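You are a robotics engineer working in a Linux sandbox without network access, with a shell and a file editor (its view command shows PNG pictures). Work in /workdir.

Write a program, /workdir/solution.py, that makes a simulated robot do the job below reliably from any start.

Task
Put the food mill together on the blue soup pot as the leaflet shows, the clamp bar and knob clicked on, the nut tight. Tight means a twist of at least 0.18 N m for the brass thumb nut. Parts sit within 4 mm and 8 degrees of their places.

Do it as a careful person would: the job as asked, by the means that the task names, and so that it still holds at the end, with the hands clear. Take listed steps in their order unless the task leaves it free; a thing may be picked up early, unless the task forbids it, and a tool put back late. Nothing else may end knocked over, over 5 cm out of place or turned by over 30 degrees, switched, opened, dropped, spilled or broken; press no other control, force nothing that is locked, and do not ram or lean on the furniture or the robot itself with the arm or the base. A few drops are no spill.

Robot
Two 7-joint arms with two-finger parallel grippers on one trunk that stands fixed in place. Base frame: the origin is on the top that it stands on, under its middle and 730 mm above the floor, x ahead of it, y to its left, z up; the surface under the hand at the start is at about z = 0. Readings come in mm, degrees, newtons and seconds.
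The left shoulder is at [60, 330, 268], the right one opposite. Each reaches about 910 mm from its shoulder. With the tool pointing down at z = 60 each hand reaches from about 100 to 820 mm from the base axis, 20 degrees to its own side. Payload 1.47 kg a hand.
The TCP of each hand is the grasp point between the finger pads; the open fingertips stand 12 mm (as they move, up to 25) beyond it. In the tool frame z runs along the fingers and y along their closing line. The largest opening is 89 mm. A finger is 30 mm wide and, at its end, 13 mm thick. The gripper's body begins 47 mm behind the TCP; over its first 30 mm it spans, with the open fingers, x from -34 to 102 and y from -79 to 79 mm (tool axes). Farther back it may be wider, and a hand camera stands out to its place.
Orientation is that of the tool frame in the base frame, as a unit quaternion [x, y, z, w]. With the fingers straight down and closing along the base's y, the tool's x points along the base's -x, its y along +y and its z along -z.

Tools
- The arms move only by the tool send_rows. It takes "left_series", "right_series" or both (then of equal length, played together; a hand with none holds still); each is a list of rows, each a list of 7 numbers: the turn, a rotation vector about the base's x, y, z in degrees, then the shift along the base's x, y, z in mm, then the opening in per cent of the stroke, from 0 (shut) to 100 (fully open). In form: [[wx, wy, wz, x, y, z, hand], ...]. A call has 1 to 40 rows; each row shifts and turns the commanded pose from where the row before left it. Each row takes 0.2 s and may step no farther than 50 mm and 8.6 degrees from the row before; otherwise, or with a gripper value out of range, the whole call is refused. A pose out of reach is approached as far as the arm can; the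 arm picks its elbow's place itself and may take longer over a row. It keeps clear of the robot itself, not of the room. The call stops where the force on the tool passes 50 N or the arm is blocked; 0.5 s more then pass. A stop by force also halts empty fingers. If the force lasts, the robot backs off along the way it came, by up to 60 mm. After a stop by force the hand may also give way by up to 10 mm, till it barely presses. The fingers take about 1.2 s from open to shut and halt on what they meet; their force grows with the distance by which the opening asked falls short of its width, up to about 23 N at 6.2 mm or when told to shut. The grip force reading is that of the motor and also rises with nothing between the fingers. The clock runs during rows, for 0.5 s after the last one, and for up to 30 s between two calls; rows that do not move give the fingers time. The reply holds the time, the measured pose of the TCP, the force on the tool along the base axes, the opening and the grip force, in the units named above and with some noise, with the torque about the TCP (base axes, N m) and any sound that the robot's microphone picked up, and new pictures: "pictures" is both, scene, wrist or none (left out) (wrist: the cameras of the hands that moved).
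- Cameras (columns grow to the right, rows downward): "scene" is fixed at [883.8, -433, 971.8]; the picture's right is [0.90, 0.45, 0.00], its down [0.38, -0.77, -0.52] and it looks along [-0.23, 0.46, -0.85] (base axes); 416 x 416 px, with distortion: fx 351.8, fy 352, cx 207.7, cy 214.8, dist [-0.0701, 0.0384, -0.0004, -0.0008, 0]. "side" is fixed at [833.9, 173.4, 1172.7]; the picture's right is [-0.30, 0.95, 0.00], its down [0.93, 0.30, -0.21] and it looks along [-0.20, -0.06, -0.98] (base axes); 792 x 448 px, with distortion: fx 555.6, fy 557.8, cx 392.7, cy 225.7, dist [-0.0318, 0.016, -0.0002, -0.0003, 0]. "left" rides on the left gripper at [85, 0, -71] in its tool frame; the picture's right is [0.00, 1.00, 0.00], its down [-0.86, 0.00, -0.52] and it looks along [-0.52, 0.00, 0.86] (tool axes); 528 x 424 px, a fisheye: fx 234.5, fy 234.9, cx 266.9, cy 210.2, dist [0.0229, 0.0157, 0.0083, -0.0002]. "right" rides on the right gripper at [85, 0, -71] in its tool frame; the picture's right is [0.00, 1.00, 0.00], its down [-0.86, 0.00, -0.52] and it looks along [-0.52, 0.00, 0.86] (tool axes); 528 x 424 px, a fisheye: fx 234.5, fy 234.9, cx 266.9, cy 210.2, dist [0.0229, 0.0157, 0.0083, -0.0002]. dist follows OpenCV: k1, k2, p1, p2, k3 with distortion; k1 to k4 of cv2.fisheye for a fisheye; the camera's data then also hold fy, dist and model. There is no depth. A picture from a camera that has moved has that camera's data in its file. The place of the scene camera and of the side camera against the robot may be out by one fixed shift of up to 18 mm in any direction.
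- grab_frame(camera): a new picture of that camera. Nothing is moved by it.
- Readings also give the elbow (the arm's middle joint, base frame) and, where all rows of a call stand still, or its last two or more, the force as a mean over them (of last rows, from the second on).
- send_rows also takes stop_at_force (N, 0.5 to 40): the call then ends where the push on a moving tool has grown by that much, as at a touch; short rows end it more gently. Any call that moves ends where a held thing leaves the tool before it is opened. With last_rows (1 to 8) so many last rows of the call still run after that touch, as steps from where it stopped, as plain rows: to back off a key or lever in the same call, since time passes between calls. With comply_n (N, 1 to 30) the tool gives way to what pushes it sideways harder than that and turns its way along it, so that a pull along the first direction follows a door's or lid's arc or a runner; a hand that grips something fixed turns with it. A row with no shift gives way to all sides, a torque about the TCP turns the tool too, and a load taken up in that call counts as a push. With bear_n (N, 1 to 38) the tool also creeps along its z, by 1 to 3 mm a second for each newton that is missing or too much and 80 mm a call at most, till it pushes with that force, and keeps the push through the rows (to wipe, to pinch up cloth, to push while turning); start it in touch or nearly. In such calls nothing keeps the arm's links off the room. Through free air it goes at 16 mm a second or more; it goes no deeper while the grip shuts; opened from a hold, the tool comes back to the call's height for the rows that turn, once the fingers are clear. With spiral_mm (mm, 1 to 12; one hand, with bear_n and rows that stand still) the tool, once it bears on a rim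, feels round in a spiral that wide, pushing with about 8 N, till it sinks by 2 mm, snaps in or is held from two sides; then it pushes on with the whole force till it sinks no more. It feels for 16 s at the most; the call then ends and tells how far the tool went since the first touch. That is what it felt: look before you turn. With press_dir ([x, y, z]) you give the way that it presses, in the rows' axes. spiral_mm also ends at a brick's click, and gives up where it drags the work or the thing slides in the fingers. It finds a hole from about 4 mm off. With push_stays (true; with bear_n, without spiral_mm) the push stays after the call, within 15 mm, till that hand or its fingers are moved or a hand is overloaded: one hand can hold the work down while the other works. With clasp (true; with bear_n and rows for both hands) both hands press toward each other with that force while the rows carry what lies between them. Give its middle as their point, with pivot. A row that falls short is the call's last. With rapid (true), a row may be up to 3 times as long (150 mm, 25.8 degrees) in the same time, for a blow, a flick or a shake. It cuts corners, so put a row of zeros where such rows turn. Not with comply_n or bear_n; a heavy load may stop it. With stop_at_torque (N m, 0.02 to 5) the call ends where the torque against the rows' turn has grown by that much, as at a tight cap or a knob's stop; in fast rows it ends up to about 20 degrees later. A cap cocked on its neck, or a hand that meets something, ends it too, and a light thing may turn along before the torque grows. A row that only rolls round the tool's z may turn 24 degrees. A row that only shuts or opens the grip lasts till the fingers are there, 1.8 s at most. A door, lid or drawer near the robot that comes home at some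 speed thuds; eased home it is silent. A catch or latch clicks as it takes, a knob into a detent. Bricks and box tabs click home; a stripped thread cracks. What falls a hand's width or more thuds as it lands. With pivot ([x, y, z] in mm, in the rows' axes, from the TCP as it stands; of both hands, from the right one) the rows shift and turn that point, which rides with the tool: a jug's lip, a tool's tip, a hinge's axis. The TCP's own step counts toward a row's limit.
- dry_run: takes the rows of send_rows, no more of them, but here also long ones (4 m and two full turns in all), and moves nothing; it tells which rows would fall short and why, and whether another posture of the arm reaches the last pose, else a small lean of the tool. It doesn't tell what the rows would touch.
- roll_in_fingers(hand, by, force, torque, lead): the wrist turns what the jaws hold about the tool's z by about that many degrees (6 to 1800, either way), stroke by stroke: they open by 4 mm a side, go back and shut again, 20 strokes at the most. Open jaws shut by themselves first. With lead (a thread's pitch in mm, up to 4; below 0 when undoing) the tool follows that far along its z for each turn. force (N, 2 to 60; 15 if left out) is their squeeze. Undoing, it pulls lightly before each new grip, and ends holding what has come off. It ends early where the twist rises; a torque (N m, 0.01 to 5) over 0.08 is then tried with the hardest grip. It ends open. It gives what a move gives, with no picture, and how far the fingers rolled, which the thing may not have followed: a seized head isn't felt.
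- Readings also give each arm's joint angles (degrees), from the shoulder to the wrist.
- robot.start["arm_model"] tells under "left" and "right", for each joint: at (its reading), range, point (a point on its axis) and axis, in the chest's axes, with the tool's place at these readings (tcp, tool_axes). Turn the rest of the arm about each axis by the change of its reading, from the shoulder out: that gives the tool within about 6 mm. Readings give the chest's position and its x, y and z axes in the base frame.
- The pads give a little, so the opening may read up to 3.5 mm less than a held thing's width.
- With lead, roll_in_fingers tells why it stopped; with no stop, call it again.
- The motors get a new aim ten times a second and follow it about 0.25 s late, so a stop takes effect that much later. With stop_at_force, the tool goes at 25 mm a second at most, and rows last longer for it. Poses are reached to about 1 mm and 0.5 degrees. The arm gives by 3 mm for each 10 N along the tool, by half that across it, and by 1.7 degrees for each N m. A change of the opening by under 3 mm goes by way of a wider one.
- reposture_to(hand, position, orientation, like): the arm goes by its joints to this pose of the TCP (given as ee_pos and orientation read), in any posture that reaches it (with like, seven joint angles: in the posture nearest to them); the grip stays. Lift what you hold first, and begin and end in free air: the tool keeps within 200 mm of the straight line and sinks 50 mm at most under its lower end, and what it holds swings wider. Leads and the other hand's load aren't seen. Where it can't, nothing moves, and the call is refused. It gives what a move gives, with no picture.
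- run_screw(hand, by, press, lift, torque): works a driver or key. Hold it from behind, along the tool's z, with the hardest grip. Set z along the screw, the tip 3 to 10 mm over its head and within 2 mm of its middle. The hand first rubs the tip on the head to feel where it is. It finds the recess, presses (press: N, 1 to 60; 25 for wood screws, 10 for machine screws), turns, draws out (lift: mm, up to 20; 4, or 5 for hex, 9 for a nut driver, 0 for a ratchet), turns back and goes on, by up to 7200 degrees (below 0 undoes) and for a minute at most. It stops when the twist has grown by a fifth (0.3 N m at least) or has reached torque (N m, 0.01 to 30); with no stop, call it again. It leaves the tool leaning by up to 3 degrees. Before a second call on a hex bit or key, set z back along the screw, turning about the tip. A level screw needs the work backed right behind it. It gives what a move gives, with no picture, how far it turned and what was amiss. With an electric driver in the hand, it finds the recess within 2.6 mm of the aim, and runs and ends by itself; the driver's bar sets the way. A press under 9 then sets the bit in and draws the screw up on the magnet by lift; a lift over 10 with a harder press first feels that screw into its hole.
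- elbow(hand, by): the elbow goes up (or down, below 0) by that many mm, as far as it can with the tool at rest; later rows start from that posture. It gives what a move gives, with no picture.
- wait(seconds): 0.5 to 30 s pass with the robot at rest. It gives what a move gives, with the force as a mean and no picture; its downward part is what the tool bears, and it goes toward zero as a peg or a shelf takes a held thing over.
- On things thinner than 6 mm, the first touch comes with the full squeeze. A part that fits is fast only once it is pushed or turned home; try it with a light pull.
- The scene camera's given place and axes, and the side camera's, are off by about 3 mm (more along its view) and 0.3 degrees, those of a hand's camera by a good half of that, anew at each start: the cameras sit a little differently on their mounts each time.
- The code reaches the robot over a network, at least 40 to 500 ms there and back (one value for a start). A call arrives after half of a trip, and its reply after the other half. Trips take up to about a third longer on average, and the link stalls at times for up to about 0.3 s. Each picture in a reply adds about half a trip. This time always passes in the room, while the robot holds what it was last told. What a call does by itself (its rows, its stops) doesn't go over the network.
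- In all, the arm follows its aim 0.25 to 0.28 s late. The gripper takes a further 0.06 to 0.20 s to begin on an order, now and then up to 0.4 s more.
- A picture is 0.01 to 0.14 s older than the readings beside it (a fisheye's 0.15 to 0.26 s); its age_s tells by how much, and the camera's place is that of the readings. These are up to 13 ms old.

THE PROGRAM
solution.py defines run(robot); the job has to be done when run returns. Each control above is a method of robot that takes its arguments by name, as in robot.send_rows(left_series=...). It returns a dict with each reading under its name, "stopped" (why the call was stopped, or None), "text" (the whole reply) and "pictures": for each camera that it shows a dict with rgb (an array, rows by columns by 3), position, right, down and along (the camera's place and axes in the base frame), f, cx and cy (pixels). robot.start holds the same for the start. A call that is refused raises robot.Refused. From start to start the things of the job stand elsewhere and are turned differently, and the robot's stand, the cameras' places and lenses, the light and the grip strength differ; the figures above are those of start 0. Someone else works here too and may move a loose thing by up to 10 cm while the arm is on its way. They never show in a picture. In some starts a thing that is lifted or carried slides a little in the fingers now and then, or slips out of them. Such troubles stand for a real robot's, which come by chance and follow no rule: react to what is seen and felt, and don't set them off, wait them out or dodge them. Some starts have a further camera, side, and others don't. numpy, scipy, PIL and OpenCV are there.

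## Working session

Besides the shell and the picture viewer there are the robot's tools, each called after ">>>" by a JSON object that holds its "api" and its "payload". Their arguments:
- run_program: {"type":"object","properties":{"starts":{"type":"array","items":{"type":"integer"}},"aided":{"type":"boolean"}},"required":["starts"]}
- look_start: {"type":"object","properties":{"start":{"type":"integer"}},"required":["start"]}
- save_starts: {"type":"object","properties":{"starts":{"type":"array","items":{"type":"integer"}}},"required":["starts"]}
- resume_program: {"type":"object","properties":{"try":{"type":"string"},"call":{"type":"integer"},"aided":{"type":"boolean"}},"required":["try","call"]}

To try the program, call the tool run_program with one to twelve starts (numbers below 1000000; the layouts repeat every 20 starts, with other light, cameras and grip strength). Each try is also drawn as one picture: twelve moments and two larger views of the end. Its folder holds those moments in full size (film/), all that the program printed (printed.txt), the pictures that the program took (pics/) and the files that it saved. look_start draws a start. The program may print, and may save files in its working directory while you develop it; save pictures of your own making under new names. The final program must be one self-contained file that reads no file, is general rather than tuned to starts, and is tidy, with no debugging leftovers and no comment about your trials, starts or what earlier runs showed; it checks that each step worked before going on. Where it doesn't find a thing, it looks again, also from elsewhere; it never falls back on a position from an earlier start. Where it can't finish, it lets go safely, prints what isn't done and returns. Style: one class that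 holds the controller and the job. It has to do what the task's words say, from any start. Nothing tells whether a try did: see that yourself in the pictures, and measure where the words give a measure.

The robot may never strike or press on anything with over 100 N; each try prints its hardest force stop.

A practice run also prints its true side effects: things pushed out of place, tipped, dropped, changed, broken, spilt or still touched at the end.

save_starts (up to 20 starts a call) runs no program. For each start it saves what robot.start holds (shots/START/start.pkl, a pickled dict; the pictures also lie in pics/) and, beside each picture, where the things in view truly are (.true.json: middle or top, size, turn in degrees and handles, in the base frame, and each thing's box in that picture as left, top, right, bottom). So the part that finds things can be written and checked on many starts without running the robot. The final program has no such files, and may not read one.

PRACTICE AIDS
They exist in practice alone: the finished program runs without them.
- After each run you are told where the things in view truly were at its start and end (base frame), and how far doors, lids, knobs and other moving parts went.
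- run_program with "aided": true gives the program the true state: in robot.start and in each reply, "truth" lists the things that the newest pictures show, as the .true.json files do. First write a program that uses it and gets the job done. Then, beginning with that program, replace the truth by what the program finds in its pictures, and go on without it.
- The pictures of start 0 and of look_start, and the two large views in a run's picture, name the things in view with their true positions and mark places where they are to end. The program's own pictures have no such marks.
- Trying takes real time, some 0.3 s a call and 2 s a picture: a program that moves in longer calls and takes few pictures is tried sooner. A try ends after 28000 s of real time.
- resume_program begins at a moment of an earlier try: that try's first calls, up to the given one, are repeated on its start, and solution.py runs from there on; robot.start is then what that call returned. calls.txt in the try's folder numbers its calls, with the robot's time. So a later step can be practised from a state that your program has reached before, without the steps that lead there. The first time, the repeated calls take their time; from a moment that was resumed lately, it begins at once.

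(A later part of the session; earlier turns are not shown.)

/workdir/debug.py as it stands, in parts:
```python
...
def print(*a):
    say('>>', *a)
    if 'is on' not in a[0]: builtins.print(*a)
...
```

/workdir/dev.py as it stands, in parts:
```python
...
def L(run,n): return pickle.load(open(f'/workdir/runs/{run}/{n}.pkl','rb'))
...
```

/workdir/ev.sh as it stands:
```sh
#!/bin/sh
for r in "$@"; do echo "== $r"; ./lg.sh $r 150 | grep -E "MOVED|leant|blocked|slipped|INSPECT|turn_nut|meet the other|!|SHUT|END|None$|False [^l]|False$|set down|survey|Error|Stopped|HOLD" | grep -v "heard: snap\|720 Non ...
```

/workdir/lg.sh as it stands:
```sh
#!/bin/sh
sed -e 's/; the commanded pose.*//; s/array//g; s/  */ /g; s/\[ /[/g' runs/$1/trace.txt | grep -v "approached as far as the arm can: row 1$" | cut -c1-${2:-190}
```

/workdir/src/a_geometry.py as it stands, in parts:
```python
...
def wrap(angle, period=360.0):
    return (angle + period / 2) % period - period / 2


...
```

>>> {"api": "run_program", "payload": {"starts": [11,12,13,14,15,16,17], "aided": true}}

```text
start 11: the program ran to its end; ended at 1251 s after 508 calls; force stops 0; side effects: none; picture: runs/023_start11/film.png
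truly, at the start (base frame, mm): enamel soup pot middle [566.0, 69.0, 45.0], turned 6.0 degrees; mill hopper middle [488.0, -266.0, 44.0], turned -88.0 degrees; sieve disc middle [413.0, 188.0, 22.0], turned 2.0 degrees; mill paddle middle [404.0, 455.0, 65.0], turned -75.0 degrees; coil spring middle [709.0, -239.0, 15.0], turned -145.0 degrees; crank arm middle [685.0, 387.0, 21.0], turned 112.0 degrees; clamp bar middle [567.0, 293.0, 25.0], turned -172.0 degrees; brass thumb nut middle [693.0, -347.0, 8.0], turned 44.0 degrees; crank knob middle [439.0, 61.0, 19.0], turned -50.0 degrees; beech board middle [533.0, -254.0, 5.0], turned 92.0 degrees; leaflet middle [214.0, 67.0, 133.0], turned 94.0 degrees; beech board middle [530.0, 340.0, 15.0], turned 90.0 degrees
truly, at the end (base frame, mm): enamel soup pot middle [566.0, 69.0, 45.0], turned 6.0 degrees; mill hopper middle [605.0, 57.0, 105.0], turned -16.0 degrees; sieve disc middle [566.0, 69.0, 87.0], turned 1.0 degrees; mill paddle middle [566.0, 69.0, 133.0], turned -111.0 degrees; coil spring middle [565.0, 69.0, 124.0], turned -143.0 degrees; crank arm middle [558.0, 39.0, 180.0], turned -104.0 degrees; clamp bar middle [566.0, 69.0, 147.0], turned 163.0 degrees; brass thumb nut middle [566.0, 69.0, 187.0], turned -38.0 degrees; crank knob middle [551.0, 9.0, 189.0], turned -51.0 degrees; beech board middle [533.0, -254.0, 5.0], turned 92.0 degrees; beech board middle [530.0, 340.0, 15.0], turned 90.0 degrees
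The nut slipped out of the fingers.
The nut is tight.
The food mill is put together.

start 12: the program ran to its end; ended at 1329 s after 558 calls; force stops 0; side effects: none; picture: runs/023_start12/film.png
truly, at the start (base frame, mm): enamel soup pot middle [466.0, 54.0, 45.0], turned 91.0 degrees; mill hopper middle [418.0, -332.0, 44.0], turned -170.0 degrees; sieve disc middle [435.0, 302.0, 22.0], turned -169.0 degrees; mill paddle middle [532.0, 483.0, 65.0], turned -156.0 degrees; coil spring middle [676.0, -61.0, 15.0], turned -73.0 degrees; crank arm middle [598.0, 159.0, 18.0], turned -15.0 degrees; clamp bar middle [694.0, 200.0, 16.0], turned 94.0 degrees; brass thumb nut middle [475.0, -124.0, 17.0], turned -61.0 degrees; crank knob middle [440.0, -187.0, 28.0], turned 29.0 degrees; beech board middle [524.0, -268.0, 5.0], turned 97.0 degrees; beech board middle [525.0, 334.0, 15.0], turned 89.0 degrees; leaflet middle [208.0, 33.0, 133.0], turned 103.0 degrees
truly, at the end (base frame, mm): enamel soup pot middle [466.0, 54.0, 45.0], turned 91.0 degrees; mill hopper middle [506.0, 41.0, 105.0], turned -18.0 degrees; sieve disc middle [468.0, 54.0, 87.0], turned -175.0 degrees; mill paddle middle [467.0, 54.0, 133.0], turned -114.0 degrees; coil spring middle [467.0, 54.0, 124.0], turned -85.0 degrees; crank arm middle [456.0, 26.0, 180.0], turned -111.0 degrees; clamp bar middle [467.0, 53.0, 147.0], turned 162.0 degrees; brass thumb nut middle [467.0, 54.0, 187.0], turned -67.0 degrees; crank knob middle [445.0, -4.0, 189.0], turned 30.0 degrees; beech board middle [524.0, -268.0, 5.0], turned 97.0 degrees; beech board middle [525.0, 334.0, 15.0], turned 89.0 degrees
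The nut is tight.
Stopped: the finished mill can't be made out. Not done: setting the mill true.

start 13: the program ran to its end; ended at 905 s after 424 calls; force stops 0; side effects: none; picture: runs/023_start13/film.png
truly, at the start (base frame, mm): enamel soup pot middle [447.0, 53.0, 45.0], turned 86.0 degrees; mill hopper middle [449.0, -292.0, 44.0], turned -94.0 degrees; sieve disc middle [447.0, 231.0, 22.0], turned -96.0 degrees; mill paddle middle [376.0, 474.0, 58.0], turned -18.0 degrees; coil spring middle [645.0, -431.0, 10.0], turned -4.0 degrees; crank arm middle [647.0, 172.0, 20.0], turned -36.0 degrees; clamp bar middle [572.0, 304.0, 25.0], turned -92.0 degrees; brass thumb nut middle [700.0, -43.0, 8.0], turned 83.0 degrees; crank knob middle [555.0, -12.0, 19.0], turned 174.0 degrees; leaflet middle [217.0, 23.0, 133.0], turned 82.0 degrees; beech board middle [540.0, 350.0, 15.0], turned 86.0 degrees; beech board middle [521.0, -247.0, 5.0], turned 88.0 degrees
truly, at the end (base frame, mm): enamel soup pot middle [447.0, 53.0, 45.0], turned 87.0 degrees; mill hopper middle [486.0, 64.0, 105.0], turned 15.0 degrees; sieve disc middle [447.0, 53.0, 87.0], turned -100.0 degrees; mill paddle middle [446.0, 53.0, 133.0], turned -75.0 degrees; coil spring middle [447.0, 53.0, 124.0], turned -18.0 degrees; crank arm middle [456.0, 24.0, 180.0], turned -73.0 degrees; clamp bar middle [447.0, 53.0, 147.0], turned 15.0 degrees; brass thumb nut middle [446.0, 53.0, 187.0], turned 85.0 degrees; crank knob middle [465.0, -6.0, 189.0], turned -178.0 degrees; beech board middle [521.0, -247.0, 5.0], turned 88.0 degrees; beech board middle [540.0, 350.0, 15.0], turned 86.0 degrees
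The nut is tight.
The food mill is put together.

start 14: the program ran to its end; ended at 934 s after 431 calls; force stops 0; side effects: none; picture: runs/023_start14/film.png
truly, at the start (base frame, mm): enamel soup pot middle [608.0, 64.0, 45.0], turned 150.0 degrees; mill hopper middle [474.0, -348.0, 44.0], turned 94.0 degrees; sieve disc middle [426.0, 105.0, 13.0], turned -85.0 degrees; mill paddle middle [383.0, 479.0, 65.0], turned 117.0 degrees; coil spring middle [580.0, -154.0, 24.0], turned -84.0 degrees; crank arm middle [703.0, 277.0, 15.0], turned -110.0 degrees; clamp bar middle [562.0, 350.0, 25.0], turned 93.0 degrees; brass thumb nut middle [697.0, -330.0, 8.0], turned 74.0 degrees; crank knob middle [598.0, -309.0, 28.0], turned 80.0 degrees; leaflet middle [240.0, 19.0, 133.0], turned 92.0 degrees; beech board middle [512.0, -284.0, 5.0], turned 95.0 degrees; beech board middle [518.0, 348.0, 15.0], turned 93.0 degrees
truly, at the end (base frame, mm): enamel soup pot middle [608.0, 64.0, 45.0], turned 150.0 degrees; mill hopper middle [647.0, 75.0, 105.0], turned 17.0 degrees; sieve disc middle [609.0, 64.0, 87.0], turned -82.0 degrees; mill paddle middle [608.0, 64.0, 133.0], turned -74.0 degrees; coil spring middle [608.0, 63.0, 124.0], turned -112.0 degrees; crank arm middle [619.0, 35.0, 180.0], turned -70.0 degrees; clamp bar middle [609.0, 63.0, 147.0], turned -163.0 degrees; brass thumb nut middle [608.0, 64.0, 187.0], turned 25.0 degrees; crank knob middle [629.0, 5.0, 189.0], turned 84.0 degrees; beech board middle [512.0, -284.0, 5.0], turned 95.0 degrees; beech board middle [518.0, 348.0, 15.0], turned 93.0 degrees
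The nut is tight.
The food mill is put together.

start 15: the program ran to its end; ended at 1136 s after 505 calls; force stops 0; side effects: none; picture: runs/023_start15/film.png
truly, at the start (base frame, mm): enamel soup pot middle [447.0, 8.0, 45.0], turned -130.0 degrees; mill hopper middle [424.0, -318.0, 44.0], turned -101.0 degrees; sieve disc middle [414.0, 229.0, 22.0], turned 19.0 degrees; mill paddle middle [639.0, 356.0, 63.0], turned 9.0 degrees; coil spring middle [541.0, -348.0, 24.0], turned -23.0 degrees; crank arm middle [607.0, 45.0, 15.0], turned 116.0 degrees; clamp bar middle [370.0, 386.0, 20.0], turned -30.0 degrees; brass thumb nut middle [665.0, -147.0, 8.0], turned -87.0 degrees; crank knob middle [597.0, -75.0, 19.0], turned -147.0 degrees; beech board middle [470.0, -316.0, 5.0], turned 79.0 degrees; leaflet middle [176.0, -34.0, 133.0], turned 86.0 degrees; beech board middle [485.0, 323.0, 15.0], turned 96.0 degrees
truly, at the end (base frame, mm): enamel soup pot middle [447.0, 8.0, 45.0], turned -130.0 degrees; mill hopper middle [411.0, 28.0, 105.0], turned 151.0 degrees; sieve disc middle [446.0, 8.0, 87.0], turned 15.0 degrees; mill paddle middle [447.0, 8.0, 133.0], turned 64.0 degrees; coil spring middle [447.0, 9.0, 124.0], turned -14.0 degrees; crank arm middle [459.0, 36.0, 180.0], turned 66.0 degrees; clamp bar middle [446.0, 9.0, 147.0], turned -29.0 degrees; brass thumb nut middle [447.0, 8.0, 187.0], turned -81.0 degrees; crank knob middle [471.0, 65.0, 189.0], turned -136.0 degrees; beech board middle [470.0, -316.0, 5.0], turned 79.0 degrees; beech board middle [485.0, 323.0, 15.0], turned 96.0 degrees
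The nut is tight.
The food mill is put together.

start 16: the program ran to its end; ended at 750 s after 282 calls; force stops 0; side effects: none; picture: runs/023_start16/film.png
truly, at the start (base frame, mm): enamel soup pot middle [504.0, 54.0, 45.0], turned -94.0 degrees; mill hopper middle [491.0, -271.0, 44.0], turned -6.0 degrees; sieve disc middle [523.0, 467.0, 22.0], turned 92.0 degrees; mill paddle middle [336.0, 496.0, 58.0], turned 0.0 degrees; coil spring middle [642.0, -51.0, 15.0], turned -107.0 degrees; crank arm middle [718.0, -32.0, 15.0], turned -95.0 degrees; clamp bar middle [610.0, 275.0, 20.0], turned -30.0 degrees; brass thumb nut middle [366.0, 140.0, 8.0], turned -140.0 degrees; crank knob middle [543.0, -448.0, 19.0], turned -141.0 degrees; leaflet middle [229.0, 141.0, 133.0], turned 92.0 degrees; beech board middle [509.0, 390.0, 15.0], turned 88.0 degrees; beech board middle [538.0, -260.0, 5.0], turned 82.0 degrees
truly, at the end (base frame, mm): enamel soup pot middle [504.0, 54.0, 45.0], turned -94.0 degrees; mill hopper middle [543.0, 54.0, 105.0], turned 0.0 degrees; sieve disc middle [503.0, 55.0, 87.0], turned 83.0 degrees; mill paddle middle [503.0, 55.0, 133.0], turned -90.0 degrees; coil spring middle [503.0, 55.0, 124.0], turned -114.0 degrees; crank arm middle [504.0, 24.0, 178.0], turned -90.0 degrees; clamp bar middle [503.0, 54.0, 147.0], turned 0.0 degrees; brass thumb nut middle [411.0, 97.0, 8.0], turned -145.0 degrees; crank knob middle [543.0, -448.0, 19.0], turned -141.0 degrees; beech board middle [509.0, 390.0, 15.0], turned 88.0 degrees; beech board middle [538.0, -260.0, 5.0], turned 82.0 degrees
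Stopped: there is no way to grasp the nut. Not done: putting the nut on, putting the knob on, tightening the nut, setting the mill true.

start 17: the program ran to its end; ended at 1011 s after 428 calls; force stops 0; side effects: none; picture: runs/023_start17/film.png
truly, at the start (base frame, mm): enamel soup pot middle [583.0, -75.0, 45.0], turned 6.0 degrees; mill hopper middle [551.0, -495.0, 44.0], turned -93.0 degrees; sieve disc middle [468.0, 126.0, 22.0], turned -114.0 degrees; mill paddle middle [427.0, 278.0, 65.0], turned -89.0 degrees; coil spring middle [706.0, -478.0, 15.0], turned 41.0 degrees; crank arm middle [685.0, 142.0, 24.0], turned -4.0 degrees; clamp bar middle [603.0, 341.0, 25.0], turned -34.0 degrees; brass thumb nut middle [371.0, -122.0, 8.0], turned -128.0 degrees; crank knob middle [684.0, 52.0, 19.0], turned -106.0 degrees; leaflet middle [225.0, -2.0, 133.0], turned 90.0 degrees; beech board middle [519.0, -367.0, 5.0], turned 87.0 degrees; beech board middle [547.0, 265.0, 15.0], turned 98.0 degrees
truly, at the end (base frame, mm): enamel soup pot middle [583.0, -75.0, 45.0], turned 6.0 degrees; mill hopper middle [544.0, -62.0, 105.0], turned 162.0 degrees; sieve disc middle [583.0, -75.0, 87.0], turned -113.0 degrees; mill paddle middle [583.0, -75.0, 133.0], turned 66.0 degrees; coil spring middle [584.0, -76.0, 124.0], turned 38.0 degrees; crank arm middle [592.0, -46.0, 180.0], turned 74.0 degrees; clamp bar middle [583.0, -75.0, 147.0], turned -18.0 degrees; brass thumb nut middle [583.0, -75.0, 187.0], turned -128.0 degrees; crank knob middle [601.0, -16.0, 189.0], turned -95.0 degrees; beech board middle [519.0, -367.0, 5.0], turned 87.0 degrees; beech board middle [547.0, 265.0, 15.0], turned 98.0 degrees
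The nut is tight.
The food mill is put together.
```

```bash
cd /workdir; ./ev.sh 023_start11 023_start12 023_start13 023_start14 023_start15 023_start16 023_start17
```

```text
== 023_start11
19s #11 survey (0,)
239s #100 SITS paddle False [0.65, 0.66] [567.2 71.4 75.8] y-105.4 t0.1 off [-3. 2. -0.2] [err [0.2 0.5 0.1] y-106 t0]
308s #133 MOVED spring [709.0, -239.0, 15.0] [696.0, -188.0, 15.0] 0
310s #134 APPROACH spring None
332s #144 survey (0,)
618s #274 ! heard: thud
619s #275 ! stopped in row 1 (right hand): the held thing left the tool
620s #276 >> The nut slipped out of the fingers.
624s #278 set down
647s #291 survey (0,)
786s #351 HOLD True right 6.0 gap 7.9 [49. 19. -34. 127. 113. 66. 40.]
1021s #397 turn_nut 720 694.0 holder F [-0.3, 0.9, 4.7]
1060s #412 turn_nut 720 11.0 holder F [-2.2, -1.1, 5.6]
1190s #476 INSPECT [-3.6 -1.6 -0. ] 5.2 true [-4. -2.] nut [-3. -2.] [-17.0, -117.0, -109.0]
1236s #500 INSPECT [0.1 -0.1 -0. ] 0.5 true [0. 0.] nut [0. 0.] [-16.0, -111.0, -104.0]
1251s #508 END ['pot', 'hopper', 'disc', 'paddle', 'spring', 'bar', 'crank', 'nut', 'knob'] cpu 229 elbow-wall 276 j1 -12.1 steps 20
9
== 023_start12
32s #18 survey (0,)
242s #94 guarded True left [2.6 1.2 -0.8] F [0.2, 0.2, 0.4] None
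490s #210 guarded True left [0.1 -2.5 -0.5] F [0.8, 0.4, -0.4] None
614s #273 HOLD True right 6.0 gap 8.0 [48. 1. -28. 146. 112. 59. 32.]
897s #336 turn_nut 720 58.0 holder F [-1.0, 0.9, 5.2]
939s #352 turn_nut 720 2.0 holder F [-2.5, 1.1, 5.3]
1054s #410 INSPECT [-2.8 0.6 -0. ] 6.4 true [-4. 1.] nut [-4. 1.] [-18.0, -115.0, -112.0]
1114s #442 measure knob False [0.21] [451.9 -5.2 170.9] y-53.3 t0.0 [err [5.9 -1.2 0.8] y30 t0]
1161s #468 INSPECT [-1. -0.2 -0. ] 4.8 true [-2. 0.] nut [-1. 0.] [-18.0, -113.0, -110.0]
1222s #501 measure knob False [0.13] [452.6 -5.1 170.8] y-48.5 t0.1 [err [7.6 -1.1 0.8] y30 t0]
1267s #525 measure knob False [0.14] [452.3 -5. 171.2] y-48.4 t0.0 [err [7.3 -1. 1.1] y30 t0]
1313s #551 measure knob False [0.15] [452.5 -4.9 171.2] y-48.5 t0.1 [err [7.5 -0.9 1.2] y30 t0]
1313s #551 >> Stopped: the finished mill can't be made out. Not done: setting the mill true.
1328s #558 END ['pot', 'hopper', 'disc', 'paddle', 'spring', 'bar', 'crank', 'nut', 'knob'] cpu 177 elbow-wall 263 j1 6.1 steps 81
14
== 023_start13
14s #10 survey (0,)
134s #57 guarded False left [-0. -0.8 -0.4] F [-0.9, 0.2, 0.6] None
479s #261 HOLD True right 6.0 gap 8.1 [17. 22. -6. 118. 77. 85. 40.]
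703s #306 turn_nut 720 677.0 holder F [-1.2, 0.4, 5.6]
754s #337 turn_nut 720 8.0 holder F [0.1, -0.2, 6.0]
859s #397 INSPECT [-1.7 -2.8 -0. ] 3.9 true [-2. -3.] nut [-2. -3.] [15.0, -79.0, -76.0]
897s #420 INSPECT [0.2 -0.5 -0. ] 0.9 true [0. 0.] nut [1. 0.] [15.0, -75.0, -73.0]
905s #424 END ['pot', 'hopper', 'disc', 'paddle', 'spring', 'bar', 'crank', 'nut', 'knob'] cpu 184 elbow-wall 286 j1 -36.1 steps 30
10
== 023_start14
13s #9 survey (0,)
134s #57 guarded True left [-2.2 1.8 -0.2] F [-0.3, -0.6, -0.8] None
477s #261 HOLD True right 6.8 gap 7.9 [9. 51. -1. 72. 73. 91. 56.]
749s #322 turn_nut 720 172.0 holder F [-2.4, -0.9, 5.6]
783s #337 turn_nut 720 22.0 holder F [-1.3, -0.3, 4.9]
882s #400 INSPECT [-2.2 -2.8 -0. ] 4.3 true [-2. -3.] nut [-2. -4.] [16.0, -79.0, -75.0]
920s #423 INSPECT [-0.9 0.9 -0. ] 0.7 true [-1. 0.] nut [0. 0.] [17.0, -74.0, -70.0]
934s #431 END ['pot', 'hopper', 'disc', 'paddle', 'spring', 'bar', 'crank', 'nut', 'knob'] cpu 154 elbow-wall 282 j1 -15.4 steps 15
9
== 023_start15
17s #10 survey (0,)
518s #257 HOLD True left 6.0 gap 8.2 [-3. 31. 8. 104. 58. 94. 42.]
789s #318 turn_nut 720 10.0 holder F [1.5, -0.7, 5.8]
824s #332 turn_nut 720 22.0 holder F [1.0, 0.2, 6.3]
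931s #390 INSPECT [1.4 -1.2 -0. ] 5.3 true [3. -1.] nut [3. -1.] [151.0, 55.0, 58.0]
974s #414 INSPECT [-0.2 0.2 -0. ] -3.1 true [1. 0.] nut [0. 0.] [151.0, 64.0, 66.0]
1015s #438 measure knob False [0.19] [474.6 62.3 171.2] y47.7 t0.1 [err [4.6 -2.7 1.2] y-136 t0]
1043s #453 INSPECT [-0. 0.2 -0. ] -3.3 true [1. 0.] nut [1. 0.] [151.0, 64.0, 67.0]
1085s #477 INSPECT [0.3 -0.9 -0. ] -3.1 true [1. -1.] nut [1. -1.] [151.0, 64.0, 66.0]
1127s #501 INSPECT [0. -0.5 -0. ] -3.3 true [1. 0.] nut [0. 0.] [151.0, 64.0, 66.0]
1136s #505 END ['pot', 'hopper', 'disc', 'paddle', 'spring', 'bar', 'crank', 'nut', 'knob'] cpu 173 elbow-wall 227 j1 -14.6 steps 17
7
== 023_start16
23s #14 survey (0,)
495s #229 MOVED nut [366.0, 140.0, 8.0] [411.0, 97.0, 8.0] 0
502s #233 pick_up False gap 42.7
571s #250 survey (0,)
665s #269 survey (0,)
708s #276 >> Stopped: there is no way to grasp the nut. Not done: putting the nut on, putting the knob on, tightening the nut, setting the mill true.
750s #282 END ['pot', 'hopper', 'disc', 'paddle', 'spring', 'bar', 'crank'] cpu 372 elbow-wall 289 j1 -8.8 steps 15
5
== 023_start17
18s #12 survey (0,)
538s #263 HOLD True left 6.0 gap 8.1 [19. 44. -12. 85. 82. 90. 51.]
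806s #324 turn_nut 720 12.0 holder F [0.9, 0.1, 4.8]
842s #338 turn_nut 720 11.0 holder F [1.1, -0.4, 4.5]
958s #402 INSPECT [2.4 -1.5 -0. ] 7.6 true [4. -1.] nut [3. 0.] [161.0, 59.0, 66.0]
1003s #425 INSPECT [-1.3 -0.4 -0. ] 0.9 true [0. 0.] nut [0. 0.] [162.0, 66.0, 74.0]
1010s #428 END ['pot', 'hopper', 'disc', 'paddle', 'spring', 'bar', 'crank', 'nut', 'knob'] cpu 143 elbow-wall 163 j1 11.2 steps 21
8
```

```bash
cd /workdir && cat > t37.py <<'E'
from dev import *
for run in sys.argv[1:]:
    D=L(run,'log'); out=[]; last=None
    for l in D['looks']:
        t=l['truth']
        if 'crank' in l['built']:
            r=(t['hopper']['yaw'],t['paddle']['yaw'],t['crank']['yaw'],t['nut']['centre'][2])
            if r!=last: out.append(f"#{l['call']} h{r[0]:.0f} p{wrap(r[1]-r[0]+90):+.0f} c-p{wrap(r[2]-r[1]):+.0f} z{r[3]:.0f}")
            last=r
    print(run,' | '.join(out))
E
python3 t37.py 022_start2 022_start6 022_start7 022_start19 023_start1{1,2,3,4,5,7} 019_start10 019_start7 018_start5 018_start18 018_start1
```

```text
022_start2 #231 h-165 p+0 c-p+0 z14 | #233 h-165 p+0 c-p+0 z8 | #273 h-165 p+0 c-p+0 z32 | #278 h-165 p+0 c-p+0 z221 | #280 h-165 p+0 c-p+0 z222 | #290 h-165 p+0 c-p+0 z193 | #309 h-165 p-1 c-p+0 z193 | #324 h-165 p-2 c-p+0 z191 | #339 h-165 p-2 c-p+0 z190 | #354 h-165 p-4 c-p+1 z188 | #369 h-167 p-7 c-p+3 z188 | #383 h-167 p-12 c-p+8 z188 | #398 h-167 p-11 c-p+7 z187 | #450 h-167 p-2 c-p+7 z187
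022_start6 #227 h-151 p+1 c-p+0 z8 | #237 h-151 p+1 c-p+0 z34 | #240 h-151 p+1 c-p+0 z221 | #250 h-151 p+1 c-p+0 z194 | #284 h-151 p+1 c-p+0 z192 | #307 h-151 p+0 c-p+0 z190 | #321 h-151 p-2 c-p+0 z188 | #325 h-151 p-3 c-p+1 z188 | #335 h-152 p-8 c-p+6 z188 | #349 h-154 p-10 c-p+8 z188 | #367 h-154 p-10 c-p+8 z187 | #398 h-154 p-10 c-p+7 z188 | #406 h-154 p-9 c-p+7 z187 | #438 h-153 p-6 c-p+7 z187
022_start7 #280 h30 p-1 c-p+0 z17 | #289 h30 p-1 c-p+0 z42 | #293 h30 p-1 c-p+0 z223 | #295 h30 p-1 c-p+0 z221 | #303 h30 p-1 c-p+0 z194 | #319 h30 p-1 c-p+0 z193 | #330 h30 p-2 c-p+1 z192 | #334 h30 p-2 c-p+1 z191 | #345 h30 p-2 c-p+0 z190 | #360 h30 p-5 c-p+2 z188 | #374 h28 p-5 c-p+2 z188 | #389 h26 p-8 c-p+3 z188 | #403 h26 p-8 c-p+3 z187 | #454 h26 p-1 c-p+3 z187
022_start19 #235 h-165 p+0 c-p+0 z8 | #244 h-165 p+0 c-p+0 z33 | #247 h-165 p+0 c-p+0 z221 | #259 h-165 p+0 c-p+0 z193 | #287 h-165 p+0 c-p+0 z191 | #302 h-165 p+0 c-p+0 z189 | #317 h-165 p-3 c-p+0 z188 | #331 h-166 p-5 c-p+2 z188 | #345 h-168 p-6 c-p+2 z188 | #361 h-168 p-6 c-p+2 z187 | #418 h-167 p+2 c-p+2 z187
023_start11 #262 h-15 p-1 c-p+0 z8 | #272 h-15 p-1 c-p+0 z32 | #276 h-15 p-1 c-p+0 z8 | #331 h-15 p-1 c-p+0 z33 | #334 h-15 p-1 c-p+0 z220 | #336 h-15 p-1 c-p+0 z219 | #344 h-15 p-1 c-p+0 z193 | #355 h-15 p+0 c-p+0 z193 | #370 h-15 p+0 c-p+0 z191 | #386 h-15 p+0 c-p+0 z190 | #401 h-17 p-8 c-p+5 z188 | #405 h-17 p-8 c-p+6 z188 | #415 h-17 p-11 c-p+8 z188 | #419 h-17 p-10 c-p+7 z188 | #455 h-17 p-10 c-p+8 z187 | #492 h-16 p-5 c-p+7 z187
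023_start12 #238 h-15 p+0 c-p+0 z17 | #247 h-15 p+0 c-p+0 z42 | #250 h-15 p+0 c-p+0 z221 | #260 h-15 p+0 c-p+0 z194 | #292 h-15 p-1 c-p+0 z192 | #307 h-15 p-1 c-p+0 z190 | #324 h-16 p-4 c-p+1 z188 | #340 h-18 p-5 c-p+2 z188 | #355 h-18 p-7 c-p+4 z188 | #372 h-18 p-7 c-p+4 z187 | #394 h-18 p-7 c-p+3 z187 | #429 h-18 p-5 c-p+3 z187 | #492 h-18 p-6 c-p+3 z187
023_start13 #230 h16 p+2 c-p+0 z8 | #239 h16 p+2 c-p+0 z32 | #242 h16 p+2 c-p+0 z221 | #252 h16 p+2 c-p+0 z193 | #280 h16 p+1 c-p+0 z191 | #295 h16 p+1 c-p+0 z189 | #319 h14 p-4 c-p+2 z188 | #340 h15 p-6 c-p+2 z188 | #360 h15 p-4 c-p+2 z187 | #383 h15 p-4 c-p+3 z187 | #412 h15 p+0 c-p+2 z187
023_start14 #228 h17 p+2 c-p+0 z8 | #237 h17 p+2 c-p+0 z34 | #241 h17 p+2 c-p+0 z221 | #251 h17 p+2 c-p+0 z193 | #266 h17 p+1 c-p+0 z193 | #281 h17 p+0 c-p+0 z191 | #296 h17 p+0 c-p+0 z190 | #311 h17 p-3 c-p+3 z188 | #326 h16 p-5 c-p+4 z188 | #330 h16 p-4 c-p+3 z188 | #340 h16 p-5 c-p+4 z188 | #354 h16 p-5 c-p+4 z187 | #415 h17 p-1 c-p+4 z187
023_start15 #220 h151 p-1 c-p+0 z8 | #229 h151 p-1 c-p+0 z33 | #232 h151 p-1 c-p+0 z220 | #242 h151 p-1 c-p+0 z193 | #277 h151 p-2 c-p+0 z192 | #292 h151 p-2 c-p+0 z190 | #307 h151 p-4 c-p+1 z188 | #321 h151 p-5 c-p+2 z188 | #335 h150 p-5 c-p+3 z188 | #339 h151 p-6 c-p+3 z188 | #351 h151 p-6 c-p+3 z187 | #406 h151 p+3 c-p+2 z187 | #430 h151 p+3 c-p+3 z187 | #469 h151 p+3 c-p+2 z187
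023_start17 #227 h165 p+0 c-p+0 z8 | #237 h165 p+0 c-p+0 z32 | #240 h165 p+0 c-p+0 z222 | #242 h165 p+0 c-p+0 z221 | #250 h165 p+1 c-p+0 z193 | #268 h165 p-1 c-p-1 z193 | #283 h165 p-3 c-p+1 z191 | #298 h165 p-4 c-p+1 z190 | #313 h165 p-6 c-p+2 z188 | #327 h161 p-12 c-p+8 z188 | #331 h161 p-11 c-p+7 z188 | #341 h161 p-13 c-p+9 z188 | #354 h161 p-12 c-p+8 z187 | #376 h161 p-12 c-p+7 z187 | #417 h162 p-6 c-p+8 z187
019_start10 #214 h-165 p-4 c-p+1 z8 | #223 h-165 p-4 c-p+1 z34 | #226 h-165 p-4 c-p+1 z220 | #228 h-165 p-4 c-p+1 z221 | #238 h-165 p-4 c-p+0 z193 | #252 h-165 p-5 c-p+0 z193 | #267 h-165 p-5 c-p+0 z191 | #282 h-165 p-5 c-p+0 z190 | #297 h-165 p-7 c-p+1 z188 | #311 h-168 p-9 c-p+2 z188 | #326 h-168 p-10 c-p+2 z188 | #340 h-168 p-9 c-p+2 z187 | #392 h-167 p+0 c-p+2 z187
019_start7 #261 h-165 p+1 c-p+0 z17 | #270 h-165 p+1 c-p+0 z43 | #274 h-165 p+1 c-p+0 z223 | #276 h-165 p+1 c-p+0 z222 | #284 h-165 p+0 c-p+0 z194 | #320 h-165 p+0 c-p+0 z192 | #324 h-165 p+0 c-p+0 z191 | #335 h-165 p+0 c-p+0 z190 | #354 h-166 p-5 c-p+1 z188 | #368 h-167 p-7 c-p+3 z188 | #382 h-167 p-9 c-p+5 z188 | #396 h-167 p-9 c-p+5 z187 | #450 h-166 p-2 c-p+5 z187
018_start5 #221 h15 p+0 c-p+0 z8 | #249 h15 p+0 c-p+0 z33 | #252 h15 p+0 c-p+0 z219 | #254 h15 p+0 c-p+0 z220 | #262 h15 p+0 c-p+0 z194 | #275 h15 p+1 c-p+0 z193 | #290 h15 p+1 c-p+0 z192 | #305 h15 p+0 c-p+1 z190 | #319 h15 p-3 c-p+2 z188 | #364 h15 p-3 c-p+2 z187 | #433 h13 p+2 c-p+2 z187 | #471 h13 p+1 c-p+3 z187
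018_start18 #271 h-176 p+1 c-p+0 z17 | #280 h-176 p+1 c-p+0 z38 | #284 h-176 p+1 c-p+0 z222 | #286 h-176 p+1 c-p+0 z219 | #294 h-176 p+2 c-p+0 z193 | #313 h-176 p+0 c-p+0 z193 | #328 h-176 p-2 c-p+1 z192 | #343 h-176 p-2 c-p+1 z190 | #358 h-176 p-4 c-p+2 z188 | #362 h-176 p-5 c-p+3 z188 | #372 h-178 p-5 c-p+2 z188 | #387 h-178 p-6 c-p+2 z188 | #391 h-178 p-6 c-p+3 z188 | #404 h-178 p-6 c-p+3 z187 | #427 h-178 p-7 c-p+2 z187 | #463 h-177 p+1 c-p+2 z187 | #505 h-177 p+0 c-p+2 z187
018_start1 #236 h-164 p+1 c-p+0 z14 | #245 h-164 p+1 c-p+0 z38 | #252 h-164 p+1 c-p+0 z17 | #286 h-164 p+1 c-p+0 z42 | #290 h-164 p+1 c-p+0 z222 | #300 h-164 p+1 c-p+0 z193 | #319 h-164 p+0 c-p+0 z193 | #334 h-164 p+0 c-p+0 z191 | #349 h-164 p+0 c-p+0 z189 | #364 h-164 p-2 c-p+1 z188 | #378 h-166 p-9 c-p+8 z188 | #382 h-166 p-8 c-p+7 z188 | #392 h-166 p-11 c-p+9 z188 | #396 h-166 p-10 c-p+8 z188 | #408 h-166 p-10 c-p+8 z187 | #431 h-166 p-10 c-p+8 z188 | #439 h-166 p-9 c-p+7 z188 | #478 h-165 p-5 c-p+7 z187
```

```bash
cd /workdir && ./lg.sh 023_start12 170 | sed -n '/The knob is on/,$p'; ./lg.sh 023_start11 170 | sed -n '/The disc is on/,/The paddle is on/p'; ./lg.sh 023_start11 170 | sed -n '/The crank is on/,/The nut is on/p'
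```

```text
1027s #396 >> The knob is on.
1034s #399 steer left 1 [16. 6. 21. 106. -2. 68. -70.] -> [16. 6. 21. 106. -2. 68. -70.]
1038s #402 steer left 1 [12. 5. 20. 107. -2. 68. -107.] -> [12. 5. 20. 107. -2. 68. -107.]
1054s #410 track True [0.49] [0. 0. 0.] [err [0.5 -0.8 -0.7] y91 t0]
1054s #410 measure bar True [0.7] [469.2 52.7 131.4] y162.1 t0.1 [err [0.1 -0.3 -0.4] y162 t0]
1054s #410 measure crank True [0.56, 0.47, 0.56] [469.5 53.2 165.8] y-111.4 t0.0 [err [-0.6 -0. 0.6] y-112 t0]
1054s #410 measure knob True [0.82] [447.2 -3.8 170.6] y-59.8 t0.0 [err [0.2 0.2 0.5] y29 t0]
1054s #410 INSPECT [-2.8 0.6 -0. ] 6.4 true [-4. 1.] nut [-4. 1.] [-18.0, -115.0, -112.0]
1082s #423 steer left 1 [13. 4. 20. 108. -2. 68. -2.] -> [13. 4. 20. 108. -2. 68. -2.]
1085s #425 steer left 1 [12. 4. 21. 108. -2. 68. -43.] -> [12. 4. 21. 108. -2. 68. -42.]
1088s #427 steer left 1 [10. 5. 22. 107. -2. 68. -82.] -> [10. 5. 22. 107. -2. 68. -82.]
1093s #430 steer left 1 [9. 5. 23. 107. -2. 68. -107.] -> [9. 5. 23. 107. -2. 68. -107.]
1097s #432 steer left 1 [11. 3. 22. 110. -1. 68. -69.] -> [11. 3. 22. 110. -1. 68. -69.]
1100s #434 steer left 1 [12. 0. 22. 113. -0. 67. -31.] -> [12. 0. 22. 112. -0. 67. -31.]
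1106s #437 steer left 1 [12. -2. 22. 114. 1. 67. -1.] -> [12. -2. 22. 114. 1. 67. -1.]
1109s #439 steer left 1 [12. 1. 23. 112. -0. 68. 39.] -> [12. 1. 23. 112. -0. 68. 38.]
1114s #442 track True [0.49] [0. 0. 0.] [err [0.5 -0.8 -0.7] y91 t0]
1114s #442 measure bar True [0.7] [466.9 53.5 132.1] y162.1 t0.2 [err [-0.2 0.5 0.2] y162 t0]
1114s #442 measure crank True [0.55, 0.4, 0.55] [467.1 54.5 166. ] y-110.4 t0.0 [err [-0.4 0.1 0.9] y-110 t0]
1114s #442 measure knob False [0.21] [451.9 -5.2 170.9] y-53.3 t0.0 [err [5.9 -1.2 0.8] y30 t0]
1120s #444 steer left 1 [14. 4. 23. 107. -2. 69. 77.] -> [14. 4. 23. 107. -2. 69. 77.]
1124s #446 steer left 1 [12. 4. 24. 106. -2. 70. 37.] -> [12. 4. 24. 106. -2. 70. 37.]
1127s #448 steer left 1 [11. 4. 24. 105. -2. 71. -3.] -> [11. 4. 24. 105. -2. 71. -3.]
1131s #450 steer left 1 [9. 4. 25. 104. -2. 72. -43.] -> [9. 4. 25. 104. -2. 72. -43.]
1134s #452 steer left 1 [8. 4. 25. 103. -2. 73. -83.] -> [8. 4. 25. 103. -2. 73. -82.]
1139s #455 steer left 1 [6. 4. 26. 103. -2. 73. -106.] -> [6. 4. 26. 103. -2. 73. -106.]
1143s #457 steer left 1 [8. 2. 25. 106. -1. 73. -69.] -> [8. 2. 25. 106. -1. 73. -69.]
1146s #459 steer left 1 [9. -1. 25. 108. 0. 72. -31.] -> [8. -1. 25. 108. 0. 72. -31.]
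1151s #462 steer left 1 [9. -2. 25. 110. 1. 72. -1.] -> [9. -2. 25. 110. 1. 72. -1.]
1155s #464 steer left 1 [9. -0. 26. 108. 0. 72. 38.] -> [9. 0. 26. 108. 0. 72. 38.]
1158s #466 steer left 1 [10. 2. 26. 105. -1. 73. 78.] -> [10. 2. 26. 105. -1. 73. 78.]
1161s #468 track True [0.5] [0. 0. 0.] [err [0.5 -0.8 -0.7] y91 t0]
1161s #468 measure bar True [0.74] [466.7 53.5 132.7] y162.1 t0.1 [err [-0.4 0.5 0.9] y162 t0]
1161s #468 measure crank True [0.57, 0.57, 0.51] [467. 54.5 166.6] y-109.7 t0.1 [err [-0.2 -0. 1.4] y-110 t0]
1161s #468 measure knob True [0.32] [447.7 -3.6 171.2] y-53.3 t0.1 [err [1.7 0.4 1.2] y30 t0]
1161s #468 INSPECT [-1. -0.2 -0. ] 4.8 true [-2. 0.] nut [-1. 0.] [-18.0, -113.0, -110.0]
1165s #469 steer left 1 [12. 4. 26. 103. -2. 73. 109.] -> [12. 4. 26. 103. -2. 73. 109.]
1184s #479 steer left 1 [11. 3. 24. 108. -1. 69. 110.] -> [11. 3. 24. 108. -1. 69. 110.]
1187s #481 steer left 1 [10. 3. 24. 108. -1. 69. 78.] -> [10. 3. 24. 108. -2. 69. 78.]
1191s #483 steer left 1 [9. 4. 25. 108. -2. 69. 38.] -> [9. 4. 25. 108. -2. 69. 38.]
1194s #485 steer left 1 [8. 4. 26. 107. -2. 69. -2.] -> [8. 4. 26. 107. -2. 69. -2.]
1199s #488 steer left 2 [7. 4. 26. 108. -2. 69. -42.] -> [15. 4. 18. 108. -1. 69. -42.]
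1202s #490 steer left 1 [14. 5. 19. 107. -2. 68. -83.] -> [14. 5. 19. 107. -2. 68. -82.]
1207s #493 steer left 1 [13. 5. 20. 107. -2. 68. -107.] -> [13. 5. 20. 107. -2. 68. -107.]
1222s #501 track True [0.5] [0. 0. 0.] [err [0.5 -0.8 -0.7] y91 t0]
1222s #501 measure bar True [0.71] [467.1 53.3 131.6] y162.1 t0.2 [err [0.1 0.3 -0.2] y162 t0]
1222s #501 measure crank True [0.53, 0.39, 0.53] [466.7 54.1 165.7] y-110.2 t0.1 [err [0.3 -0.3 0.5] y-111 t0]
1222s #501 measure knob False [0.13] [452.6 -5.1 170.8] y-48.5 t0.1 [err [7.6 -1.1 0.8] y30 t0]
1232s #505 steer left 1 [13. 4. 21. 105. -2. 71. -3.] -> [13. 4. 21. 105. -2. 71. -3.]
1236s #507 steer left 1 [12. 4. 22. 104. -2. 72. -43.] -> [12. 4. 22. 104. -2. 72. -43.]
1239s #509 steer left 1 [10. 4. 23. 103. -2. 73. -83.] -> [10. 4. 23. 103. -2. 73. -82.]
1244s #512 steer left 1 [9. 4. 23. 103. -2. 73. -106.] -> [9. 4. 23. 103. -2. 73. -106.]
1248s #514 steer left 1 [10. 2. 22. 105. -1. 73. -69.] -> [10. 2. 22. 105. -1. 73. -69.]
1252s #516 steer left 1 [11. -1. 22. 108. 0. 72. -30.] -> [11. -1. 22. 108. 0. 72. -31.]
1256s #519 steer left 1 [11. -2. 23. 110. 1. 72. -1.] -> [11. -2. 23. 110. 1. 72. -1.]
1260s #521 steer left 1 [12. 0. 24. 107. -0. 73. 39.] -> [12. 0. 24. 107. -0. 73. 38.]
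1264s #523 steer left 1 [13. 2. 24. 105. -1. 73. 78.] -> [13. 2. 24. 105. -1. 73. 78.]
1267s #525 track True [0.5] [0. 0. 0.] [err [0.5 -0.8 -0.7] y91 t0]
1267s #525 measure bar True [0.74] [466.4 53.4 132.5] y162.1 t0.1 [err [-0.6 0.5 0.7] y162 t0]
1267s #525 measure crank True [0.57, 0.57, 0.51] [466.6 54. 166.5] y-110.2 t0.1 [err [0.2 -0.4 1.4] y-111 t0]
1267s #525 measure knob False [0.14] [452.3 -5. 171.2] y-48.4 t0.0 [err [7.3 -1. 1.1] y30 t0]
1272s #527 steer left 1 [13. 4. 24. 102. -2. 74. 77.] -> [13. 4. 24. 102. -2. 74. 77.]
1276s #529 steer left 1 [12. 4. 24. 101. -2. 75. 37.] -> [12. 4. 24. 101. -2. 75. 37.]
1279s #531 steer left 1 [10. 4. 25. 100. -2. 76. -3.] -> [10. 4. 25. 100. -2. 76. -3.]
1283s #533 steer left 1 [9. 4. 26. 99. -2. 77. -42.] -> [9. 4. 25. 100. -2. 77. -42.]
1286s #535 steer left 1 [7. 4. 26. 99. -2. 78. -83.] -> [7. 4. 26. 99. -2. 78. -83.]
1291s #538 steer left 1 [6. 4. 26. 98. -2. 78. -107.] -> [6. 4. 26. 98. -2. 78. -107.]
1294s #540 steer left 1 [8. 2. 25. 101. -1. 78. -69.] -> [7. 2. 25. 101. -1. 78. -69.]
1298s #542 steer left 1 [8. -1. 25. 104. 0. 77. -31.] -> [8. -1. 25. 104. 0. 77. -31.]
1303s #545 steer left 1 [8. -3. 26. 106. 1. 77. -1.] -> [8. -3. 26. 106. 1. 77. -1.]
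1307s #547 steer left 1 [8. -0. 27. 103. 0. 78. 39.] -> [8. -0. 27. 103. 0. 78. 38.]
1310s #549 steer left 1 [10. 2. 27. 101. -1. 77. 78.] -> [10. 2. 27. 101. -1. 77. 78.]
1313s #551 track True [0.52] [0. 0. 0.] [err [0.5 -0.8 -0.7] y91 t0]
1313s #551 measure bar True [0.78] [466.9 53.5 132.5] y162.1 t0.1 [err [-0.1 0.5 0.6] y162 t0]
1313s #551 measure crank True [0.57, 0.57, 0.5] [466.6 54. 166.8] y-110.1 t0.1 [err [0.2 -0.4 1.6] y-111 t0]
1313s #551 measure knob False [0.15] [452.5 -4.9 171.2] y-48.5 t0.1 [err [7.5 -0.9 1.2] y30 t0]
1313s #551 >> Stopped: the finished mill can't be made out. Not done: setting the mill true.
1318s #553 steer left 2 [12. 5. 27. 98. -2. 79. 110.] -> [25. 4. 13. 98. -1. 79. 109.]
1328s #558 END ['pot', 'hopper', 'disc', 'paddle', 'spring', 'bar', 'crank', 'nut', 'knob'] cpu 177 elbow-wall 263 j1 6.1 steps 81
174s #68 >> The disc is on.
192s #77 search paddle 0.64 [403.9 455.1 8.2] y-75.1 t0.0 [err [-0.1 0.2 0.5] y-75 t0]
192s #77 APPROACH paddle left final=True cost 4.6 w12.4 gap 28.4 grip [0. -0. 77.5] pitch 0 goalyaw -105 j [14 -15 -34 146 -11 47 -101]
207s #84 grip True moved(tool) [-0.3 -0.2 -0.2] [0.3 0.1 -0.3] [0.7, 0.68, 0.7, 0.68] gap 12.3 [err [0.2 0.1 -0.2] y-75 t0]
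207s #84 pick_up True gap 12.3
219s #90 grip True moved(tool) [0.1 -0. -0.1] [0. -0.1 0. ] [0.66, 0.66, 0.66, 0.66] gap 12.3 [err [0.4 0.7 -0.1] y-105 t2]
219s #90 track True [0.36] [0. 0. 0.] [err [0.4 -0.3 -0.9] y6 t0]
219s #90 measure disc True [0.44] [566.9 70.7 73.9] y-90.7 t0.1 [err [0.9 0.7 -0.3] y2 t0]
229s #94 guarded False left [0.4 0.5 4.3] F [-0.3, -0.2, 0.1] part [567.2 71.5 76.3] y-105.6 t0.2
229s #94 lower True [567.2 71.5 76.3] y-105.6 t0.2 aim [566.9 70.7 76. ] y-105.6 t0.1
239s #100 track True [0.32] [0. 0. 0.] [err [0.4 -0.3 -0.9] y6 t0]
239s #100 SITS paddle False [0.65, 0.66] [567.2 71.4 75.8] y-105.4 t0.1 off [-3. 2. -0.2] [err [0.2 0.5 0.1] y-106 t0]
246s #104 search paddle 0.70 69.76524884352241 [567.2 71.5 76.3] y-105.1 t0.0 [err [0.2 0.5 0.6] y-106 t0]
246s #104 APPROACH paddle left final=True cost 3.4 w12.4 gap 28.4 grip [0. -0. 77.5] pitch 0 goalyaw -105 j [34 20 -8 94 3 66 -95]
261s #111 grip True moved(tool) [0.2 0.1 -0.1] [-0.3 -0.1 0.7] [0.72, 0.72, 0.7, 0.72] gap 12.3 [err [-0.5 0.1 -0. ] y-106 t0]
261s #111 pick_up True gap 12.3
268s #115 grip True moved(tool) [-0. -0.1 0. ] [0. -0.1 -0.3] [0.63, 0.63, 0.58, 0.63] gap 12.3 [err [0.3 -0.2 0.7] y-105 t0]
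268s #115 track True [0.39] [0. 0. 0.] [err [0.4 -0.3 -0.9] y6 t0]
268s #115 measure disc True [0.49] [567.2 70.6 73.2] y-91.2 t0.1 [err [1.1 -0.4 -0.9] y2 t0]
278s #119 guarded False left [0.4 -0.1 4.3] F [0.5, -1.0, -1.1] part [567.6 70.3 76.3] y-106.0 t0.1
278s #119 lower True [567.6 70.3 76.3] y-106.0 t0.1 aim [567.2 70.6 76. ] y-106.1 t0.1
288s #125 track True [0.34] [0. 0. 0.] [err [0.4 -0.3 -0.9] y6 t0]
288s #125 SITS paddle True [0.69, 0.69] [567. 71.1 76.3] y-105.6 t0.2 off [-0.9 1.3 0.3] [err [-0.3 0.1 0.6] y-106 t0]
288s #125 >> The paddle is on.
571s #252 >> The crank is on.
578s #254 steer left 1 [-3. 4. 16. 102. 3. 84. -126.] -> [-3. 4. 16. 102. 3. 84. -126.]
583s #257 steer left 2 [-12. -12. 6. 114. 2. 82. -118.] -> [4. -12. -8. 114. -1. 82. -115.]
596s #264 search nut 0.74 [692.3 -347. -0.8] y-0.3 t0.0 [err [-0.7 -0. -1. ] y44 t0]
596s #264 APPROACH nut right final=True cost 9.0 w26.6 gap 42.6 grip [-3.5 3.5 26.4] pitch 0 goalyaw -135 j [16 44 -25 81 20 59 -25]
612s #272 grip True moved(tool) [-0.1 -0.4 0.9] [0.1 0.1 1.2] [0.72, 0.72, 0.69, 0.68] gap 27.8 [err [-0.3 -0.1 -1.5] y44 t0]
612s #272 pick_up True gap 27.8
618s #274 ! heard: thud
619s #275 ! stopped in row 1 (right hand): the held thing left the tool
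620s #276 >> The nut slipped out of the fingers.
624s #278 set down
632s #283 steer right 3 [42. -16. -31. 115. -8. 79. -54.] -> [16. -14. -9. 116. -2. 78. -60.]
647s #291 survey (0,)
647s #291 track True [0.5] [0. 0. 0.] [err [0.4 -0.3 -0.9] y6 t0]
647s #291 search knob 0.71 [436.3 63.8 -2.4] y-0.0 t8.0 [err [-1. 0.8 -2.6] y-50 t0]
647s #291 search nut 0.48 [620.6 -34.8 -1.7] y-0.2 t0.0 [err [-0.4 0.2 -1.9] y-20 t0]
680s #306 track True [0.51] [0. 0. 0.] [err [0.4 -0.3 -0.9] y6 t0]
680s #306 search nut 0.58 [621.5 -30.2 1.7] y-92.4 t36.3 [err [-0.6 0.3 -0. ] y-20 t0]
680s #306 search nut 0.60 76 [622.1 -30.4 0.9] y-93.4 t37.8 [err [-0.5 0.1 -1. ] y-20 t0]
680s #306 search nut 0.52 92 [622.1 -30.5 0. ] y-94.0 t37.8 [err [-0.7 0.1 -1.8] y-20 t0]
680s #306 search nut 0.52 144 [622.1 -30.5 0. ] y-94.0 t37.8 [err [-0.7 0.1 -1.8] y-20 t0]
709s #313 steer left 3 [30. -22. -35. 117. -12. 81. -68.] -> [5. -18. -16. 118. -5. 80. -75.]
721s #320 search nut 0.74 [621.1 -33.8 -0.2] y-0.0 t0.0 [err [0.1 1.2 -0.4] y-20 t0]
721s #320 APPROACH nut right final=True cost 15.6 w26.6 gap 42.6 grip [-1.9 -1.1 30.2] pitch 32 goalyaw 75 j [23 32 -13 117 100 53 -141]
746s #331 grip True moved(tool) [0.4 -0.2 0.2] [-0.2 0.5 -0.5] [0.78, 0.18, 0.77, 0.76] gap 27.1 [err [-0. 1.1 -0.5] y-21 t0]
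746s #331 pick_up True gap 27.1
758s #336 grip True moved(tool) [-0. -0.1 0.1] [-0.1 0.1 -0.3] [0.8, 0.15, 0.78, 0.78] gap 27.1 [err [-0.2 0.9 -0.7] y-34 t1]
758s #336 track True [0.5] [0. 0. 0.] [err [0.4 -0.3 -0.9] y6 t0]
758s #336 measure paddle True [0.53, 0.49, 0.53] [567.6 71.4 76.4] y-107.5 t1.0 [err [-0.4 0.2 0.8] y-106 t0]
764s #340 guarded False left [-0.3 0.5 3.9] F [0.8, 0.2, 0.9] part [565.5 71.5 184.9] y75.2 t1.0
764s #340 lower True [565.5 71.5 184.9] y75.2 t1.0 aim [565.8 71. 185. ] y75.0 t1.0
774s #346 track True [0.51] [0. 0. 0.] [err [0.4 -0.3 -0.9] y6 t0]
774s #346 SITS nut True [0.69, 0.69] [566.6 70.7 185.5] y75.0 t0.9 off [0.8 -0.6 0.5] [err [0.6 -0.2 0.3] y-35 t0]
774s #346 >> The nut is on.
```

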